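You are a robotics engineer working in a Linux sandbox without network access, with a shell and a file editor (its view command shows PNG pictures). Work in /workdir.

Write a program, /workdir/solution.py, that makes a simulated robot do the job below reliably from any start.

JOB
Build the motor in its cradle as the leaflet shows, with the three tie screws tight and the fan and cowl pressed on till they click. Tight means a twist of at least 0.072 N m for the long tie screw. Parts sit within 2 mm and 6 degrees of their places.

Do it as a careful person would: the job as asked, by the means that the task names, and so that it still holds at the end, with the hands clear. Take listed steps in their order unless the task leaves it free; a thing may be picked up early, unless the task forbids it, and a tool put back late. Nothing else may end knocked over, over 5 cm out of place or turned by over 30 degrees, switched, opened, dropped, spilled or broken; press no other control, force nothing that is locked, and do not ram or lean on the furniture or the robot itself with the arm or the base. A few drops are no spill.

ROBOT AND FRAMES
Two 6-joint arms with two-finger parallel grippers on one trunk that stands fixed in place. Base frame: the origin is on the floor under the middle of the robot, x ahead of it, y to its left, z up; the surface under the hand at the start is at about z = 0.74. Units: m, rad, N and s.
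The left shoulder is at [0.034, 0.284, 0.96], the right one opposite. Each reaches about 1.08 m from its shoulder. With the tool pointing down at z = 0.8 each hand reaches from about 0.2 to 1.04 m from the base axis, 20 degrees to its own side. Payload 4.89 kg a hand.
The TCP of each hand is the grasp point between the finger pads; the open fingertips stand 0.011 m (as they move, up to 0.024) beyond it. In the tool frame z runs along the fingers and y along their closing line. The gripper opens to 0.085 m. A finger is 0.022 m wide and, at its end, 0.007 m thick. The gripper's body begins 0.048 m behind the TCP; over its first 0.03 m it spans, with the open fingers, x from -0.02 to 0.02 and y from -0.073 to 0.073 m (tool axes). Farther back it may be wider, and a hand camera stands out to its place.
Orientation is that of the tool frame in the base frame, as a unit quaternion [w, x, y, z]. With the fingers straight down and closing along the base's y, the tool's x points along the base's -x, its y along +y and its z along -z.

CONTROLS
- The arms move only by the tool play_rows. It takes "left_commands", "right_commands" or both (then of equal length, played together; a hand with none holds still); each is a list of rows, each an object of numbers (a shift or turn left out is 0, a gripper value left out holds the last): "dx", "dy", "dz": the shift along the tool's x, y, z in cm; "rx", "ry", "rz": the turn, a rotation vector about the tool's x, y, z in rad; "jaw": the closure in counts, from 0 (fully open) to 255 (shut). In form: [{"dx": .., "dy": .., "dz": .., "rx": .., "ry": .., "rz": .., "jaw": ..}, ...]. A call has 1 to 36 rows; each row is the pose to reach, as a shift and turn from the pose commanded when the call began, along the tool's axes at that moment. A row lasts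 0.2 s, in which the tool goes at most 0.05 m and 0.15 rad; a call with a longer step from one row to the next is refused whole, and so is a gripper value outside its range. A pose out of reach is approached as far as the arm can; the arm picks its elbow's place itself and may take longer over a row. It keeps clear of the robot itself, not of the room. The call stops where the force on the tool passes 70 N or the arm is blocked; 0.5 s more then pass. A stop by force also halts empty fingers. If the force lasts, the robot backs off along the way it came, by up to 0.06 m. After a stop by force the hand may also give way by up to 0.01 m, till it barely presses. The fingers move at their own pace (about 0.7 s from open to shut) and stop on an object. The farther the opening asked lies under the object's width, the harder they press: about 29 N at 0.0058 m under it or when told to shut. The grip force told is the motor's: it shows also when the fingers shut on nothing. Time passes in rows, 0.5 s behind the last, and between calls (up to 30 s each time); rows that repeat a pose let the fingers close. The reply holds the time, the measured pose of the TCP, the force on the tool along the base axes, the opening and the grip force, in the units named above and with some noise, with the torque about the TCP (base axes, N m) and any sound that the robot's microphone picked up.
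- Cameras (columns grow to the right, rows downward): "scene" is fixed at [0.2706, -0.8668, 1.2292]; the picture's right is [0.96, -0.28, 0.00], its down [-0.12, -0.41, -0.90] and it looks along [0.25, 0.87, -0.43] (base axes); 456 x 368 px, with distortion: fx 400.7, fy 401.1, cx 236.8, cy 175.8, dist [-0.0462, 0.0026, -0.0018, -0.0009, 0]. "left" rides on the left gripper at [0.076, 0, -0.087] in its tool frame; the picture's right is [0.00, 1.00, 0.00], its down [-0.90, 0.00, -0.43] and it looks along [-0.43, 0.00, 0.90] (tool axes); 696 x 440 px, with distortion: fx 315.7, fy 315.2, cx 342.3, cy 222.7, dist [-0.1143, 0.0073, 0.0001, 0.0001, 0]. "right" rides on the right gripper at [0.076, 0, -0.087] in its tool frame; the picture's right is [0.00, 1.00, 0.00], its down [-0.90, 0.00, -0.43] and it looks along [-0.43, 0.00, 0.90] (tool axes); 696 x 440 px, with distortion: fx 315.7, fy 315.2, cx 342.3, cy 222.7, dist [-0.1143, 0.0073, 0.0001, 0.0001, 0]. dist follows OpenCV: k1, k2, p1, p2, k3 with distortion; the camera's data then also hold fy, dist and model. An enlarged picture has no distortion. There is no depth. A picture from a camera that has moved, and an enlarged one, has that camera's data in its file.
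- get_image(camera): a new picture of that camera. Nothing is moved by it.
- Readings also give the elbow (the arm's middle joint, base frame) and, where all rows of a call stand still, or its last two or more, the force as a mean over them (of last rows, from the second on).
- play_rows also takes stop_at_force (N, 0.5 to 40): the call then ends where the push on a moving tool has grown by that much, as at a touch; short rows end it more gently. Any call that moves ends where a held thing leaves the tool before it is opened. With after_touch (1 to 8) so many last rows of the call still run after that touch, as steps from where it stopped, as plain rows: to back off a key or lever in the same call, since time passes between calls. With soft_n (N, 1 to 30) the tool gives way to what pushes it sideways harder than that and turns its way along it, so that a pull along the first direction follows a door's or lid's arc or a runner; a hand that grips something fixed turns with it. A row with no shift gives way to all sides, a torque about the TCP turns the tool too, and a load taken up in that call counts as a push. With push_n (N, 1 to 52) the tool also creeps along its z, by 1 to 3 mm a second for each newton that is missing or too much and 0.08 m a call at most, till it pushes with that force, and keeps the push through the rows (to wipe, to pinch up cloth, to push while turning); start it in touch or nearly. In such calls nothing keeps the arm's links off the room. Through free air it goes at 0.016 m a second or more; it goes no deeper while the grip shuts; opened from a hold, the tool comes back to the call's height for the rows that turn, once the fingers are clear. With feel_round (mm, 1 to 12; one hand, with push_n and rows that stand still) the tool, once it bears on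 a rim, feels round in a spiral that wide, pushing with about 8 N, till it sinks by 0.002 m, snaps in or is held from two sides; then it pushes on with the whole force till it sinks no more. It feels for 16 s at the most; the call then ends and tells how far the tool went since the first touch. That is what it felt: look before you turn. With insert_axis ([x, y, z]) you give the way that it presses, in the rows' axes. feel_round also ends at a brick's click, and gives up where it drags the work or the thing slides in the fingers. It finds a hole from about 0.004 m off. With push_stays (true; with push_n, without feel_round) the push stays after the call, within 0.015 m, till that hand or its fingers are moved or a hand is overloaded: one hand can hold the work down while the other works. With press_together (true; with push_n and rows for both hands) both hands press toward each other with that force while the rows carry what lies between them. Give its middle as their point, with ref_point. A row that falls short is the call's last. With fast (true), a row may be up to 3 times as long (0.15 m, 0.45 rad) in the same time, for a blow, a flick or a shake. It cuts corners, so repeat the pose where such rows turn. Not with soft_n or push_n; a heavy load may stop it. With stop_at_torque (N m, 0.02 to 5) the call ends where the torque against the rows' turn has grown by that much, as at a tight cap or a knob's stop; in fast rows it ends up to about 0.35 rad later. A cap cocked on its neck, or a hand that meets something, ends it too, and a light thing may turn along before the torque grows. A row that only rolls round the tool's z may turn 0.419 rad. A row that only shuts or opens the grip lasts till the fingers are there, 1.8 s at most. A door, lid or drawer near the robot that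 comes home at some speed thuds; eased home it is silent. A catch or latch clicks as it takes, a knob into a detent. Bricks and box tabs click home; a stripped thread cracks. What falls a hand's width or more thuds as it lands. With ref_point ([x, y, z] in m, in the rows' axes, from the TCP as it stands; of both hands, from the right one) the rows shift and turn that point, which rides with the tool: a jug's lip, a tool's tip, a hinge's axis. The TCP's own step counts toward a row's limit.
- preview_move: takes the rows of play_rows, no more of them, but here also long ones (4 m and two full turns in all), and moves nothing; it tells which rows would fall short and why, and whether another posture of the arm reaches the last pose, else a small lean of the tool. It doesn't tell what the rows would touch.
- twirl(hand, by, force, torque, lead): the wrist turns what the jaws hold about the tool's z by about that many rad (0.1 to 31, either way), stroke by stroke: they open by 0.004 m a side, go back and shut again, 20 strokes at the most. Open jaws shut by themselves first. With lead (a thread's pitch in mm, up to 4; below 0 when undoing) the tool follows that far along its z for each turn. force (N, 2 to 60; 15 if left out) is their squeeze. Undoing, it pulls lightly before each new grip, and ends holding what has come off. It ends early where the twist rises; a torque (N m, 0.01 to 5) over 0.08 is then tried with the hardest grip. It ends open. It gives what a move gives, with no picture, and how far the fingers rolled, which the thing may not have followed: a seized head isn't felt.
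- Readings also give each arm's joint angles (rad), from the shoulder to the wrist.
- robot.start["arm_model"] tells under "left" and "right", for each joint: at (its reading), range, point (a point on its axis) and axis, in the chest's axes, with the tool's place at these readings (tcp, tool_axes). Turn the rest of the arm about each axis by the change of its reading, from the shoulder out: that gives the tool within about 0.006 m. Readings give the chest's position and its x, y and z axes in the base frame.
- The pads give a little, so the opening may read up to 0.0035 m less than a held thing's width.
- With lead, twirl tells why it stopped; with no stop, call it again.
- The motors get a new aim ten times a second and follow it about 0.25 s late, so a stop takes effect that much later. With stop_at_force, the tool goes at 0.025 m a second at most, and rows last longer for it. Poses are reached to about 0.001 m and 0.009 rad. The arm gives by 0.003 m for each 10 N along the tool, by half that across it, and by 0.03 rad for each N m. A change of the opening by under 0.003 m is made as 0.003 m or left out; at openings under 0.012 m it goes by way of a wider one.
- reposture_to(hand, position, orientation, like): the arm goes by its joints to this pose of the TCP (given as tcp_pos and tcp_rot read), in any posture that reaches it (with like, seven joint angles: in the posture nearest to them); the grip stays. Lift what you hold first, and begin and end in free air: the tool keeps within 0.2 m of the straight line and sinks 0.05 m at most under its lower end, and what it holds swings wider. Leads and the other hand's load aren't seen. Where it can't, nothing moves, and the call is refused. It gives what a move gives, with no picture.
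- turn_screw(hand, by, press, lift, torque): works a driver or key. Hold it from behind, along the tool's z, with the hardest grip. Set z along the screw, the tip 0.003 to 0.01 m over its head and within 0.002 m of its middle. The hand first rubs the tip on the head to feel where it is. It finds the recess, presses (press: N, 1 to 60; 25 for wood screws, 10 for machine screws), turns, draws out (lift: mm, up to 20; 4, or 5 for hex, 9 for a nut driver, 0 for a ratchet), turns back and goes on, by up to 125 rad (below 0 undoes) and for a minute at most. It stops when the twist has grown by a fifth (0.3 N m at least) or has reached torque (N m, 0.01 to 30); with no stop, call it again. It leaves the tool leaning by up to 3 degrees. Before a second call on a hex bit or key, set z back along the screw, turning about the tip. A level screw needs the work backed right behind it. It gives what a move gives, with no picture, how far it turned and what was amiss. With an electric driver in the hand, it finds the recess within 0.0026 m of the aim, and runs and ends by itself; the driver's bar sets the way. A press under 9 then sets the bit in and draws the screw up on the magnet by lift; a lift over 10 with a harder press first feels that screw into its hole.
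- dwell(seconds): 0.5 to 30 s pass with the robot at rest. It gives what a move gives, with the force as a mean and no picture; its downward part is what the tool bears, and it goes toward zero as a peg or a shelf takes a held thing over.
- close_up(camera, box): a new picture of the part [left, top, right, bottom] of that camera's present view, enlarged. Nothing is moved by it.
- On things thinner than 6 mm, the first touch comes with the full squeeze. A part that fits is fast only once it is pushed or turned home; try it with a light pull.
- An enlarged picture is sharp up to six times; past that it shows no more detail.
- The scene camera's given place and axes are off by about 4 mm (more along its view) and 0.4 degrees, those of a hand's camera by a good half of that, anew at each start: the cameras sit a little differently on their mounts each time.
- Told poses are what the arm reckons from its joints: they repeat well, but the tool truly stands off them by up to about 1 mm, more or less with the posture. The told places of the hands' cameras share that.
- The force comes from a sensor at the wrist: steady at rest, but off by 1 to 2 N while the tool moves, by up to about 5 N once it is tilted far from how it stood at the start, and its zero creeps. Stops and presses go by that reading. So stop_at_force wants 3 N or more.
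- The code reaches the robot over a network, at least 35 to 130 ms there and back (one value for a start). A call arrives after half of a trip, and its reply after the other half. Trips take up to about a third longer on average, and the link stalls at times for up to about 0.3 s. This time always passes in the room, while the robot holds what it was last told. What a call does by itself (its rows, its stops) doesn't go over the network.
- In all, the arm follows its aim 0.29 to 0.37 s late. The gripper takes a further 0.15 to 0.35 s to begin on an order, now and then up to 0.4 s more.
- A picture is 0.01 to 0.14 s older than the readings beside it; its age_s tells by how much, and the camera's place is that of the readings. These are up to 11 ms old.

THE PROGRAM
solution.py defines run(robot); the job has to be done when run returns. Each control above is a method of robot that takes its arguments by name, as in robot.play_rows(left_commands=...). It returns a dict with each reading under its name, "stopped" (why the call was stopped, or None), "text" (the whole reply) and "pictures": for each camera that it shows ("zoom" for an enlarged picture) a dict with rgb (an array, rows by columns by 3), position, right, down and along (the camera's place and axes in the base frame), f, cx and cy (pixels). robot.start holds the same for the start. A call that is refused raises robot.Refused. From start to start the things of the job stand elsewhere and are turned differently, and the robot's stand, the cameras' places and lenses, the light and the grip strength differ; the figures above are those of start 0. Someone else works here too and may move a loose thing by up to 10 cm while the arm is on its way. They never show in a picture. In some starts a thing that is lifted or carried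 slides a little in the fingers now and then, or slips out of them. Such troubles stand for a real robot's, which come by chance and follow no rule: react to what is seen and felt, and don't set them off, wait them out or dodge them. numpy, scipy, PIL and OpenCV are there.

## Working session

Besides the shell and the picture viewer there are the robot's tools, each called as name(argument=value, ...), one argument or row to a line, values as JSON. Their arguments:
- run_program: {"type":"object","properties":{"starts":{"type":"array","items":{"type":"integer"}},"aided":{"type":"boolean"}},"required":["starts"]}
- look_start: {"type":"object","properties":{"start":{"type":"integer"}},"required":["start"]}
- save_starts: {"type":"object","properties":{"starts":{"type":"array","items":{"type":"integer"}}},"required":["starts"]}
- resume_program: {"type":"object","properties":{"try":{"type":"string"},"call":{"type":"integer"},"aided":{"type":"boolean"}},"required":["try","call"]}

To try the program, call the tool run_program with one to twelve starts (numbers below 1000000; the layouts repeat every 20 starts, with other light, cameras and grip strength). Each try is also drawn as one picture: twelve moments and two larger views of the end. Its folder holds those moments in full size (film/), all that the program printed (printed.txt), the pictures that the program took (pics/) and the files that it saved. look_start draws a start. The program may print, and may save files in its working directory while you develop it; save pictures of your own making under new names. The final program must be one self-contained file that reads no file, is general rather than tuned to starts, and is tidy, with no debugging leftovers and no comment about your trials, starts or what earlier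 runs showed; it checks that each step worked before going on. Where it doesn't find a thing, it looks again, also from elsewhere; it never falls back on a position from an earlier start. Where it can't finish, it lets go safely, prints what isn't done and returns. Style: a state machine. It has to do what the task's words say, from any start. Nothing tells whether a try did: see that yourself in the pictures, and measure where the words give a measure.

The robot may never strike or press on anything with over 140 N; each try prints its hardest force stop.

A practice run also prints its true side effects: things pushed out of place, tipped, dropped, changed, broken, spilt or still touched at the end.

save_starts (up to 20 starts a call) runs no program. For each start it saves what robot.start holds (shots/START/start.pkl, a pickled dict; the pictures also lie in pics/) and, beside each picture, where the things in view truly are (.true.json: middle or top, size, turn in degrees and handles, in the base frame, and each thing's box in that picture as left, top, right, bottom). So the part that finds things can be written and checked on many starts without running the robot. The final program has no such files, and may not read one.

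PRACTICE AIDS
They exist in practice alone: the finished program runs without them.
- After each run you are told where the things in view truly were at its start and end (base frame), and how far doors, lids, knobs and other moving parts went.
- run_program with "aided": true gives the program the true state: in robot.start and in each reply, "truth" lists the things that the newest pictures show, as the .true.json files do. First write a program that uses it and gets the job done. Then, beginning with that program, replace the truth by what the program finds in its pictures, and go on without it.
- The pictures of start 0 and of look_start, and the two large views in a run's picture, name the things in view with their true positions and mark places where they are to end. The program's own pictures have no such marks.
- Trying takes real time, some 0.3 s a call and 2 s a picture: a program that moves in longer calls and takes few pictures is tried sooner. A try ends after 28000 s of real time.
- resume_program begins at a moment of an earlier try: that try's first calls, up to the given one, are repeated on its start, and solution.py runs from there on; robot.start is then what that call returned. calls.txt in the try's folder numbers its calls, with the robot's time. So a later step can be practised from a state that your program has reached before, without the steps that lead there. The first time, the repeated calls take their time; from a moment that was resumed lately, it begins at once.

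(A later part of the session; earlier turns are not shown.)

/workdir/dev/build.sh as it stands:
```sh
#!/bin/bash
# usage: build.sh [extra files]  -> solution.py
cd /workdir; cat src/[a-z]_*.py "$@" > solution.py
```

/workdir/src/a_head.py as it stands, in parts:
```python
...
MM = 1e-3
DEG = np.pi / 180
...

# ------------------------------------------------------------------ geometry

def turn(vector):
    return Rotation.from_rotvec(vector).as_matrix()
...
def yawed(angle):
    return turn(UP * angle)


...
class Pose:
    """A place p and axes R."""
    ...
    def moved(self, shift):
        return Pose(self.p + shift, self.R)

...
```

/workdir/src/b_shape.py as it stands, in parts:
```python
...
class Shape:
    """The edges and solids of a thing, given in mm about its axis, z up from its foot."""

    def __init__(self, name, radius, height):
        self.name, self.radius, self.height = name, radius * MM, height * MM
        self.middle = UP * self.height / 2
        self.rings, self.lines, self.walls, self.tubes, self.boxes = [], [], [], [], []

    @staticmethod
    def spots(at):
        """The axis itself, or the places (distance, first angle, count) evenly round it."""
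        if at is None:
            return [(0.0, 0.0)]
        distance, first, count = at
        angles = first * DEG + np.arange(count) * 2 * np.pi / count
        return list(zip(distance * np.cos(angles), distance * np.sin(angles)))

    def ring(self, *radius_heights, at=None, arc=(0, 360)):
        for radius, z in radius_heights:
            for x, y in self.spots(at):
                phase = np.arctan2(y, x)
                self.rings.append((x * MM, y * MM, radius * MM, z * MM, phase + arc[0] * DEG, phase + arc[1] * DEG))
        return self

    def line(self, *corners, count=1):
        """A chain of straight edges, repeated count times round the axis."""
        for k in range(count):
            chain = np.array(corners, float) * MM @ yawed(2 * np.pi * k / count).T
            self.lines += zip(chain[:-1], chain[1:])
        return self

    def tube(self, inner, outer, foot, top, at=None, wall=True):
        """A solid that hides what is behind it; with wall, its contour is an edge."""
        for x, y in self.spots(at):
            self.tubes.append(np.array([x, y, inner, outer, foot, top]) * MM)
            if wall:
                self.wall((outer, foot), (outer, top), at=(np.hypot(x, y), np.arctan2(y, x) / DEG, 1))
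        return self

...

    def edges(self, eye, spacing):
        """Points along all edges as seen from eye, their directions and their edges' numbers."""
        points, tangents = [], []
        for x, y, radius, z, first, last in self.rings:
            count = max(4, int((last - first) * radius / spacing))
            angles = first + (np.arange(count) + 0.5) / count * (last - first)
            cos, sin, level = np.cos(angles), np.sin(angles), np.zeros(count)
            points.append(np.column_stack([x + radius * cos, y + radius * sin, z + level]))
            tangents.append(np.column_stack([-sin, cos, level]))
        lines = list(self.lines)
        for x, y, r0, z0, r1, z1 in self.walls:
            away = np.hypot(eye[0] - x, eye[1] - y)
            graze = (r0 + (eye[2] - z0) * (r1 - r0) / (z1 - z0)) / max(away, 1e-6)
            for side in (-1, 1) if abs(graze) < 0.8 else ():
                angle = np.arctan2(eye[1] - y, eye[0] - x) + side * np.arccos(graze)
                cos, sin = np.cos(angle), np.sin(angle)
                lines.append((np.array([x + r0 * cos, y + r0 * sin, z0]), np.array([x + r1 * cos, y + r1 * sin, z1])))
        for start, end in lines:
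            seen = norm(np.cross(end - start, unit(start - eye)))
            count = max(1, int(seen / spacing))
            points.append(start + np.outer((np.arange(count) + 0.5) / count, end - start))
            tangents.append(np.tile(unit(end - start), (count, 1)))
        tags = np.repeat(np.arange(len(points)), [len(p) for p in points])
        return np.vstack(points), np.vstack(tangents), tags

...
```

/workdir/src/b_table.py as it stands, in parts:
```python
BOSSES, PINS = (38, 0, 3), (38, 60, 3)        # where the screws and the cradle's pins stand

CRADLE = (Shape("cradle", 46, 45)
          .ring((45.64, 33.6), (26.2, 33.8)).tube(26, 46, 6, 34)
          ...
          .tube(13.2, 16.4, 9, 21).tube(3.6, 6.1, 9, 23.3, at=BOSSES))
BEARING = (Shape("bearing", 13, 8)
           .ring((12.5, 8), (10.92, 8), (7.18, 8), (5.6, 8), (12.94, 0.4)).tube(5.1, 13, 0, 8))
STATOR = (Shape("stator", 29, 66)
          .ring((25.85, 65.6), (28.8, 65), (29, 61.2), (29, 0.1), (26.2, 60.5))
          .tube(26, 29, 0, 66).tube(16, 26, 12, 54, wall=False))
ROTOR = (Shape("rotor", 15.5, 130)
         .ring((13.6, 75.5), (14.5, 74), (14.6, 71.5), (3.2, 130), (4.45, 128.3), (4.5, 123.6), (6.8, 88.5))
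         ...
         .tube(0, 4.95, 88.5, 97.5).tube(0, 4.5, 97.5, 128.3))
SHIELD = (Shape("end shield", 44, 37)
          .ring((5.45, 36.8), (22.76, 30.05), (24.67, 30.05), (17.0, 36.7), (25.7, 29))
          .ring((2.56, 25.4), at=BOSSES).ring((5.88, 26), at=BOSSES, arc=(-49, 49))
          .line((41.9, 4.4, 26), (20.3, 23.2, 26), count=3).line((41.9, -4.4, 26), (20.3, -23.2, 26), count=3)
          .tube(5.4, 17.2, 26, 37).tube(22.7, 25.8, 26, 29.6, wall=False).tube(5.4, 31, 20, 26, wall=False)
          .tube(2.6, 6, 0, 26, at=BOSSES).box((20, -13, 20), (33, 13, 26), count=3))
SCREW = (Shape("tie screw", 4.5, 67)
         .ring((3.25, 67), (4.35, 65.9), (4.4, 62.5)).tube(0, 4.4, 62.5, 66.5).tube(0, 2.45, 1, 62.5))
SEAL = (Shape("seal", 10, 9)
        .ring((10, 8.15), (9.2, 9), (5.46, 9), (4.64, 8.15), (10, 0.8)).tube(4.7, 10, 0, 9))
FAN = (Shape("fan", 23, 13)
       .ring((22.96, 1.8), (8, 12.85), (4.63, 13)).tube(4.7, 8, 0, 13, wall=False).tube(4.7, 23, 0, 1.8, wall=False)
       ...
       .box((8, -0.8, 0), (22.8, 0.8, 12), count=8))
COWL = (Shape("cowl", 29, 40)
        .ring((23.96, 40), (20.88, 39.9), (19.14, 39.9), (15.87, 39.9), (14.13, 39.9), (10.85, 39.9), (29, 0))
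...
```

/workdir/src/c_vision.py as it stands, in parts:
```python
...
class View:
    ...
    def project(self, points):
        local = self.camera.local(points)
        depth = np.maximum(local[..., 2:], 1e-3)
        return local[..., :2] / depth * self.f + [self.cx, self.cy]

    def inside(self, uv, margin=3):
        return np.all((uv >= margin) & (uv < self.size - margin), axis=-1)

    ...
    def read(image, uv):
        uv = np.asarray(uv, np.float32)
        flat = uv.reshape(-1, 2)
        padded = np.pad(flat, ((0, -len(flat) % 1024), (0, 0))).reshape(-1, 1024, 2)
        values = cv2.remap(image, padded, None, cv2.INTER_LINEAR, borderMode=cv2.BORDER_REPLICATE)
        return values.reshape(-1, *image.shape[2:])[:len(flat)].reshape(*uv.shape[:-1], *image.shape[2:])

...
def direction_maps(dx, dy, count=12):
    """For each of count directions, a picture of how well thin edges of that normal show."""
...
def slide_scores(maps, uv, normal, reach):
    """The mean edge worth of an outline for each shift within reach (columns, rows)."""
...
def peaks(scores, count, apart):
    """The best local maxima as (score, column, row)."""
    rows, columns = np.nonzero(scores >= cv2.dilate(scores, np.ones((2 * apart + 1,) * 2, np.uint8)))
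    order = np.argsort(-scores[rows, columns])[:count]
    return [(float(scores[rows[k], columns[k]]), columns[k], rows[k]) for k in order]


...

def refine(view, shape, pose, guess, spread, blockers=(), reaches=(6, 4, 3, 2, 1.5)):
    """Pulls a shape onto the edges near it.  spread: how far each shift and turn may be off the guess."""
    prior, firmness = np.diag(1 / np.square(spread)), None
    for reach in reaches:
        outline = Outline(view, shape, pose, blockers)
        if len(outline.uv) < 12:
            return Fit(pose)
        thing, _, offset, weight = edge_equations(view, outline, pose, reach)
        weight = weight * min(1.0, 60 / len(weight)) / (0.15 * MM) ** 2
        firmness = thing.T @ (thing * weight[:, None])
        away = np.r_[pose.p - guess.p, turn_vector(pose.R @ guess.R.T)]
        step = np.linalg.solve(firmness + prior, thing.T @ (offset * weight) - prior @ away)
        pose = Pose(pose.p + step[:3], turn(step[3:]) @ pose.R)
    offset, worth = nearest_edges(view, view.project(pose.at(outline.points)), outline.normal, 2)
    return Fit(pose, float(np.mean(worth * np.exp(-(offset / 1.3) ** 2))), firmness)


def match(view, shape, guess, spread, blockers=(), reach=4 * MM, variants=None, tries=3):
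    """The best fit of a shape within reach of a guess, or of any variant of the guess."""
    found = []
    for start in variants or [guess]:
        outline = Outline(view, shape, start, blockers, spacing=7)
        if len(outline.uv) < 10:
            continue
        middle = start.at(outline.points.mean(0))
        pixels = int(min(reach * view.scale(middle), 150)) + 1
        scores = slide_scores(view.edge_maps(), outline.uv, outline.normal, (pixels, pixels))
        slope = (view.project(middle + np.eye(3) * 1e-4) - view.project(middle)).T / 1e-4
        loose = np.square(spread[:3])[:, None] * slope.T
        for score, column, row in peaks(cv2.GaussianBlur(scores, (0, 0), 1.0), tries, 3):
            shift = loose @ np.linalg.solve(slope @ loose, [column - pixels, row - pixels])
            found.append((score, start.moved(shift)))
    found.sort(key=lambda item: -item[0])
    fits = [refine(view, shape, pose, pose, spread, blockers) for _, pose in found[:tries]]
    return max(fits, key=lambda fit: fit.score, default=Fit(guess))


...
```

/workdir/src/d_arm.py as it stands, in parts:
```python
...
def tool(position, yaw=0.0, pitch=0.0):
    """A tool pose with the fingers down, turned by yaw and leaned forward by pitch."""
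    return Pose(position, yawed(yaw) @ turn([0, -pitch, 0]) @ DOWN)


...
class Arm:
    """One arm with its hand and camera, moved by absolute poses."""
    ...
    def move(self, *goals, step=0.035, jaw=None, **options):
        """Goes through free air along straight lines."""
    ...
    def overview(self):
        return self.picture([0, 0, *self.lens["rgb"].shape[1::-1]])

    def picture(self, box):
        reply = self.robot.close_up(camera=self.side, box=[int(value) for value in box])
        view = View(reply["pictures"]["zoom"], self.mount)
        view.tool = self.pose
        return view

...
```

View /workdir/v/a.png

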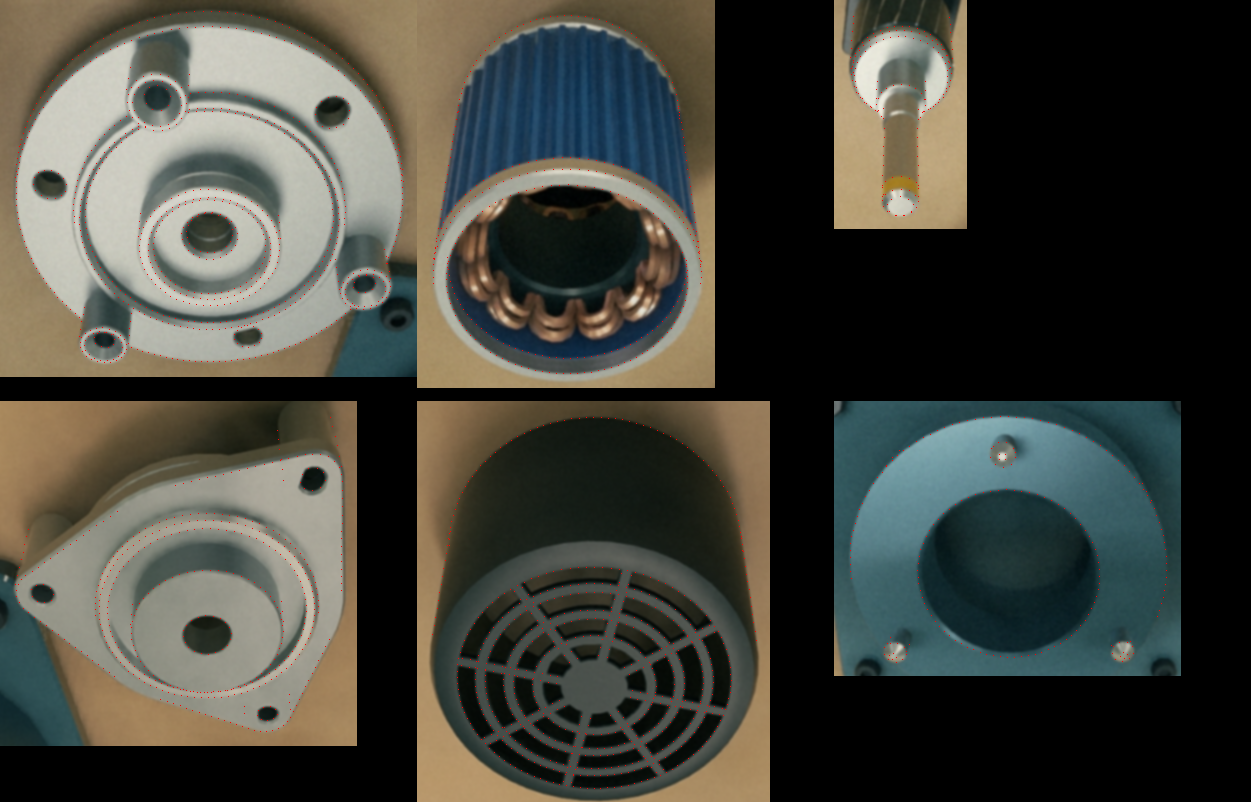

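```bash
cd /workdir; python3 - <<'EOF'
s=open('src/b_table.py').read()
a=s.index('CRADLE = '); b=s.index('BEARING = ')
s=s[:a]+'''CRADLE = (Shape("cradle", 46, 46, top=2)
          .ring((45.7, 33.4), (26.25, 33.6)).tube(26, 46, 6, 34)
          .ring((3.15, 43.3), (1, 45.7), at=PINS).tube(0, 3.15, 34, 43.3, at=PINS))
FLANGE = (Shape("flange", 46, 24, top=4, period=120)
          .ring((45.55, 9.8), (30.35, 14), (14.05, 22), (5.5, 15), (16.1, 21.8), (6.48, 16), (13.05, 21), (29.2, 12.8))
          .ring((46, 4.5), (32.05, 10.3))
          .ring((5.85, 23.8), (4.8, 24), (2.6, 21.7), at=BOSSES).ring((3.65, 9.6), at=PINS)
          .tube(5.5, 46, 4, 10).tube(29.2, 32, 10, 13.8, wall=False).tube(5.5, 16.4, 10, 16, wall=False)
          .tube(13.1, 16.4, 10, 22).tube(3.6, 6.1, 10, 24, at=BOSSES))
'''+s[b:]
s=s.replace('"bearing", 13, 8)','"bearing", 13, 8, top=3)').replace('"stator", 29, 66)','"stator", 29, 66, top=2)').replace('"rotor", 15.5, 130)','"rotor", 15.5, 130, top=2)')
s=s.replace('"end shield", 44, 37)','"end shield", 44, 37, top=4, period=120)').replace('"tie screw", 4.5, 67)','"tie screw", 4.5, 67, top=2)').replace('"seal", 10, 9)','"seal", 10, 9, top=3)').replace('"fan", 23, 13)','"fan", 23, 13, top=3, period=45)').replace('"cowl", 29, 40)','"cowl", 29, 40, top=4, period=45)')
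s=s.replace('"cradle", 46, 46, top=2)','"cradle", 46, 46, top=2, period=120)')
s=s.replace('.line((41.9, 4.4, 26), (20.3, 23.2, 26), count=3).line((41.9, -4.4, 26), (20.3, -23.2, 26), count=3)','.line((42, 4.3, 26), (21.8, 23.2, 26), count=3).line((42, -4.3, 26), (21.8, -23.2, 26), count=3)').replace('arc=(-49, 49)','arc=(-47, 47)').replace('.tube(5.4, 31, 20, 26','.tube(5.4, 32, 20, 26')
open('src/b_table.py','w').write(s)
s=open('src/b_shape.py').read()
s=s.replace('''    """The edges and solids of a thing, given in mm about its axis, z up from its foot."""

    def __init__(self, name, radius, height):
        self.name, self.radius, self.height = name, radius * MM, height * MM
''','''    """The edges and solids of a thing, given in mm about its axis, z up from its foot.

    Its first top rings show from above.  It looks the same after a turn by period degrees (0: by any turn).
    """

    def __init__(self, name, radius=0, height=0, top=0, period=0):
        self.name, self.radius, self.height = name, radius * MM, height * MM
        self.top, self.period = top, period * DEG
''')
s=s.replace('''    def edges(self, eye, spacing):''','''    def turns(self, pose):
        """The pose with every yaw that needs a try of its own."""
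        count = max(1, round(self.period / (3 * DEG)))
        return [Pose(pose.p, pose.R @ yawed(self.period * (k - count // 2) / count)) for k in range(count)]

    def edges(self, eye, spacing):''')
open('src/b_shape.py','w').write(s)
s=open('src/c_vision.py').read()
s=s.replace('''def refine(view, shape, pose, guess, spread, blockers=(), reaches=(6, 4, 3, 2, 1.5)):
    """Pulls a shape onto the edges near it.  spread: how far each shift and turn may be off the guess."""
    prior, firmness = np.diag(1 / np.square(spread)), None
''','''def slack(shift, swing, axes=np.eye(3), lever=(0, 0, 0)):
    """How far a pose may be off: mm along the axes, degrees about them round a pivot lever behind its foot."""
    effect = np.block([[axes, np.cross(axes.T, lever).T], [np.zeros((3, 3)), axes]])
    return effect @ np.diag(np.r_[np.multiply(shift, MM), np.multiply(swing, DEG)] ** 2) @ effect.T


def refine(view, shape, guess, spread, blockers=(), reaches=(6, 4, 3, 2, 1.5)):
    """Pulls a shape onto the edges near it, as far as the slack in spread lets it."""
    pose, prior = guess, np.linalg.inv(spread)
''')
s=s.replace("loose = np.square(spread[:3])[:, None] * slope.T","loose = spread[:, :3] @ slope.T")
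s=s.replace('''            shift = loose @ np.linalg.solve(slope @ loose, [column - pixels, row - pixels])
            found.append((score, start.moved(shift)))''','''            shift = loose[:3] @ np.linalg.solve(slope @ loose[:3], [column - pixels, row - pixels])
            found.append((score, start.moved(shift)))''').replace("loose = spread[:, :3] @ slope.T","loose = spread[:3, :3] @ slope.T").replace("loose[:3]","loose")
s=s.replace("refine(view, shape, pose, pose, spread, blockers)","refine(view, shape, pose, spread, blockers)")
s+='''
def sightings(view, shape, level, count=6, pitch=1.25 * MM):
    """Fits of a shape, standing at a level, at the places of a view where its top rings show best."""
    corners = view.on_level([[0, 0], [view.size[0], 0], view.size, [0, view.size[1]]], level)[:, :2]
    low, high = np.maximum(corners.min(0), WORK_AREA[0]), np.minimum(corners.max(0), WORK_AREA[1])
    if np.any(high - low < 20 * MM):
        return []
    grid = np.stack(np.meshgrid(*(np.arange(a, b, pitch) for a, b in zip(low, high))), -1)
    scores, planes = 0, {}
    for _, _, radius, z, _, _ in shape.rings[:shape.top]:
        key = round(z / (2 * MM))
        if key not in planes:
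            flat = view.read(view.image, view.project(np.dstack([grid, np.full(grid.shape[:2], level + z)])))
            planes[key] = direction_maps(*(cv2.Sobel(flat, cv2.CV_32F, *way, scale=0.125 / view.grain)
                                           for way in ((1, 0), (0, 1))))
        angles = np.arange(24) * np.pi / 12
        normal, half = np.column_stack([np.cos(angles), np.sin(angles)]), np.array(grid.shape[1::-1]) // 2
        scores = scores + slide_scores(planes[key], half + normal * radius / pitch, normal, half)
    fits = []
    for _, column, row in peaks(cv2.GaussianBlur(scores, (0, 0), 0.7), count, 6):
        guess = Pose([*(low + pitch * np.array([column, row])), level])
        fits.append(match(view, shape, guess, slack((2, 2, 0.5), (0.1, 0.1, 3)), reach=3 * MM,
                          variants=shape.turns(guess), tries=2))
    return sorted(fits, key=lambda fit: -fit.score)

'''
s=s.replace('''    def inside(self, uv, margin=3):''','''    def rays(self, uv):
        flat = (np.asarray(uv, float) - [self.cx, self.cy]) / self.f
        return np.concatenate([flat, np.ones_like(flat[..., :1])], -1) @ self.camera.R.T

    def on_level(self, uv, level):
        rays = self.rays(uv)
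        return self.camera.p + rays * (level - self.camera.p[2]) / np.minimum(rays[..., 2:], -0.05)

    def inside(self, uv, margin=3):''')
open('src/c_vision.py','w').write(s)
s=open('src/a_head.py').read()
s=s.replace('''

# ------------------------------------------------------------------ geometry''','''TABLE = 0.74                                  # the table's height as told; calibration refines it
WORK_AREA = np.array([[0.15, -0.6], [0.76, 0.6]])


# ------------------------------------------------------------------ geometry''')
open('src/a_head.py','w').write(s)
EOF
cat > dev/x2.py <<'EOF'

def run(robot):
    L,R=Arm(robot,'left'),Arm(robot,'right')
    for A,sg in ((L,1),(R,-1)):
        print(A.move(tool([0.36,0.24*sg,1.12])))
        v=A.picture([110,0,574,293])
        v=A.overview()
EOF
dev/build.sh dev/x2.py
```

```text
(no output)
```

run_program(
  starts=[1,2,4,7],
  aided=true,
)

```text
start 1: the program ran to its end; ended at 6 s after 6 calls; force stops 0; side effects: none; picture: runs/010_start1/film.png
truly, at the start (base frame, m): round motor flange middle [0.348, 0.099, 0.752], turned -71.0 degrees; small sealed bearing middle [0.305, 0.277, 0.744], turned -58.0 degrees; small sealed bearing middle [0.29, 0.336, 0.744], turned -80.0 degrees; finned motor stator middle [0.529, 0.172, 0.773], turned -95.0 degrees; motor rotor middle [0.495, 0.315, 0.81], turned -90.0 degrees; motor end shield middle [0.393, -0.08, 0.759], turned -129.0 degrees; rubber shaft seal middle [0.365, -0.192, 0.744], turned -101.0 degrees; long tie screw middle [0.525, -0.127, 0.776], turned -90.0 degrees; long tie screw middle [0.525, -0.165, 0.776], turned -90.0 degrees; long tie screw middle [0.525, -0.203, 0.776], turned -90.0 degrees; cooling fan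 middle [0.378, -0.248, 0.746], turned -97.0 degrees; fan cowl middle [0.313, -0.338, 0.76], turned -63.0 degrees; cross screwdriver middle [0.518, -0.295, 0.845], turned 102.0 degrees; leaflet middle [0.754, 0.113, 0.873], turned -72.0 degrees; ear defenders middle [0.805, 0.475, 0.781], turned -75.0 degrees; masking tape middle [0.805, -0.335, 0.752], turned -84.0 degrees
truly, at the end (base frame, m): round motor flange middle [0.348, 0.099, 0.752], turned -71.0 degrees; small sealed bearing middle [0.305, 0.277, 0.744], turned -58.0 degrees; small sealed bearing middle [0.29, 0.336, 0.744], turned -80.0 degrees; finned motor stator middle [0.529, 0.172, 0.773], turned -95.0 degrees; motor rotor middle [0.495, 0.315, 0.81], turned -90.0 degrees; motor end shield middle [0.393, -0.08, 0.759], turned -129.0 degrees; rubber shaft seal middle [0.365, -0.192, 0.744], turned -101.0 degrees; long tie screw middle [0.525, -0.127, 0.776], turned -90.0 degrees; long tie screw middle [0.525, -0.165, 0.776], turned -90.0 degrees; long tie screw middle [0.525, -0.203, 0.776], turned -90.0 degrees; cooling fan middle [0.378, -0.248, 0.746], turned -97.0 degrees; fan cowl middle [0.313, -0.338, 0.76], turned -63.0 degrees; cross screwdriver middle [0.518, -0.295, 0.845], turned 102.0 degrees
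True
True

start 2: the program ran to its end; ended at 6 s after 6 calls; force stops 0; side effects: none; picture: runs/010_start2/film.png
truly, at the start (base frame, m): round motor flange middle [0.403, 0.16, 0.752], turned -77.0 degrees; small sealed bearing middle [0.414, 0.286, 0.744], turned -70.0 degrees; small sealed bearing middle [0.279, 0.293, 0.744], turned -115.0 degrees; finned motor stator middle [0.533, 0.207, 0.773], turned -89.0 degrees; motor rotor middle [0.495, 0.315, 0.81], turned -90.0 degrees; motor end shield middle [0.375, -0.115, 0.759], turned -76.0 degrees; rubber shaft seal middle [0.292, -0.172, 0.744], turned -55.0 degrees; long tie screw middle [0.525, -0.127, 0.776], turned -90.0 degrees; long tie screw middle [0.525, -0.165, 0.776], turned -90.0 degrees; long tie screw middle [0.525, -0.203, 0.776], turned -90.0 degrees; cooling fan middle [0.438, -0.242, 0.746], turned -125.0 degrees; fan cowl middle [0.393, -0.326, 0.76], turned -73.0 degrees; cross screwdriver middle [0.518, -0.295, 0.845], turned 101.0 degrees; leaflet middle [0.773, 0.046, 0.873], turned -94.0 degrees; ear defenders middle [0.805, 0.475, 0.781], turned -75.0 degrees; masking tape middle [0.805, -0.335, 0.752], turned -84.0 degrees
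truly, at the end (base frame, m): round motor flange middle [0.403, 0.16, 0.752], turned -77.0 degrees; small sealed bearing middle [0.414, 0.286, 0.744], turned -70.0 degrees; small sealed bearing middle [0.279, 0.293, 0.744], turned -115.0 degrees; finned motor stator middle [0.533, 0.207, 0.773], turned -89.0 degrees; motor rotor middle [0.495, 0.315, 0.81], turned -90.0 degrees; motor end shield middle [0.375, -0.115, 0.759], turned -76.0 degrees; rubber shaft seal middle [0.292, -0.172, 0.744], turned -55.0 degrees; long tie screw middle [0.525, -0.127, 0.776], turned -90.0 degrees; long tie screw middle [0.525, -0.165, 0.776], turned -90.0 degrees; long tie screw middle [0.525, -0.203, 0.776], turned -90.0 degrees; cooling fan middle [0.438, -0.242, 0.746], turned -125.0 degrees; fan cowl middle [0.393, -0.326, 0.76], turned -73.0 degrees; cross screwdriver middle [0.518, -0.295, 0.845], turned 101.0 degrees
True
True

start 4: the program ran to its end; ended at 5 s after 6 calls; force stops 0; side effects: none; picture: runs/010_start4/film.png
truly, at the start (base frame, m): round motor flange middle [0.33, 0.197, 0.752], turned -76.0 degrees; small sealed bearing middle [0.276, 0.345, 0.744], turned -69.0 degrees; small sealed bearing middle [0.481, 0.429, 0.744], turned -52.0 degrees; finned motor stator middle [0.592, 0.099, 0.773], turned -116.0 degrees; motor rotor middle [0.495, 0.315, 0.81], turned -90.0 degrees; motor end shield middle [0.428, -0.11, 0.759], turned -91.0 degrees; rubber shaft seal middle [0.284, -0.246, 0.744], turned -97.0 degrees; long tie screw middle [0.525, -0.127, 0.776], turned -90.0 degrees; long tie screw middle [0.525, -0.165, 0.776], turned -90.0 degrees; long tie screw middle [0.525, -0.203, 0.776], turned -90.0 degrees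; cooling fan middle [0.39, -0.203, 0.746], turned -123.0 degrees; fan cowl middle [0.379, -0.336, 0.76], turned -96.0 degrees; cross screwdriver middle [0.518, -0.295, 0.845], turned 101.0 degrees; leaflet middle [0.759, 0.033, 0.873], turned -94.0 degrees; masking tape middle [0.805, -0.335, 0.752], turned -84.0 degrees; ear defenders middle [0.805, 0.475, 0.781], turned -75.0 degrees
truly, at the end (base frame, m): round motor flange middle [0.33, 0.197, 0.752], turned -76.0 degrees; small sealed bearing middle [0.276, 0.345, 0.744], turned -69.0 degrees; small sealed bearing middle [0.481, 0.429, 0.744], turned -52.0 degrees; finned motor stator middle [0.592, 0.099, 0.773], turned -116.0 degrees; motor rotor middle [0.495, 0.315, 0.81], turned -90.0 degrees; motor end shield middle [0.428, -0.11, 0.759], turned -91.0 degrees; rubber shaft seal middle [0.284, -0.246, 0.744], turned -97.0 degrees; long tie screw middle [0.525, -0.127, 0.776], turned -90.0 degrees; long tie screw middle [0.525, -0.165, 0.776], turned -90.0 degrees; long tie screw middle [0.525, -0.203, 0.776], turned -90.0 degrees; cooling fan middle [0.39, -0.203, 0.746], turned -123.0 degrees; fan cowl middle [0.379, -0.336, 0.76], turned -96.0 degrees; cross screwdriver middle [0.518, -0.295, 0.845], turned 101.0 degrees
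True
True

start 7: the program ran to its end; ended at 5 s after 6 calls; force stops 0; side effects: none; picture: runs/010_start7/film.png
truly, at the start (base frame, m): round motor flange middle [0.376, 0.173, 0.752], turned -86.0 degrees; small sealed bearing middle [0.387, 0.333, 0.744], turned -95.0 degrees; small sealed bearing middle [0.351, 0.386, 0.744], turned -81.0 degrees; finned motor stator middle [0.589, 0.198, 0.773], turned -58.0 degrees; motor rotor middle [0.495, 0.315, 0.81], turned -90.0 degrees; motor end shield middle [0.447, -0.11, 0.759], turned -99.0 degrees; rubber shaft seal middle [0.297, -0.247, 0.744], turned -90.0 degrees; long tie screw middle [0.525, -0.127, 0.776], turned -90.0 degrees; long tie screw middle [0.525, -0.165, 0.776], turned -90.0 degrees; long tie screw middle [0.525, -0.203, 0.776], turned -90.0 degrees; cooling fan middle [0.362, -0.118, 0.746], turned -94.0 degrees; fan cowl middle [0.355, -0.347, 0.76], turned -105.0 degrees; cross screwdriver middle [0.518, -0.295, 0.845], turned 101.0 degrees; leaflet middle [0.776, -0.046, 0.873], turned -91.0 degrees; masking tape middle [0.805, -0.335, 0.752], turned -84.0 degrees; ear defenders middle [0.805, 0.475, 0.781], turned -75.0 degrees
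truly, at the end (base frame, m): round motor flange middle [0.376, 0.173, 0.752], turned -86.0 degrees; small sealed bearing middle [0.387, 0.333, 0.744], turned -95.0 degrees; small sealed bearing middle [0.351, 0.386, 0.744], turned -81.0 degrees; finned motor stator middle [0.589, 0.198, 0.773], turned -58.0 degrees; motor rotor middle [0.495, 0.315, 0.81], turned -90.0 degrees; motor end shield middle [0.447, -0.11, 0.759], turned -99.0 degrees; rubber shaft seal middle [0.297, -0.247, 0.744], turned -90.0 degrees; long tie screw middle [0.525, -0.127, 0.776], turned -90.0 degrees; long tie screw middle [0.525, -0.165, 0.776], turned -90.0 degrees; long tie screw middle [0.525, -0.203, 0.776], turned -90.0 degrees; cooling fan middle [0.362, -0.118, 0.746], turned -94.0 degrees; fan cowl middle [0.355, -0.347, 0.76], turned -105.0 degrees; cross screwdriver middle [0.518, -0.295, 0.845], turned 101.0 degrees
True
True
```

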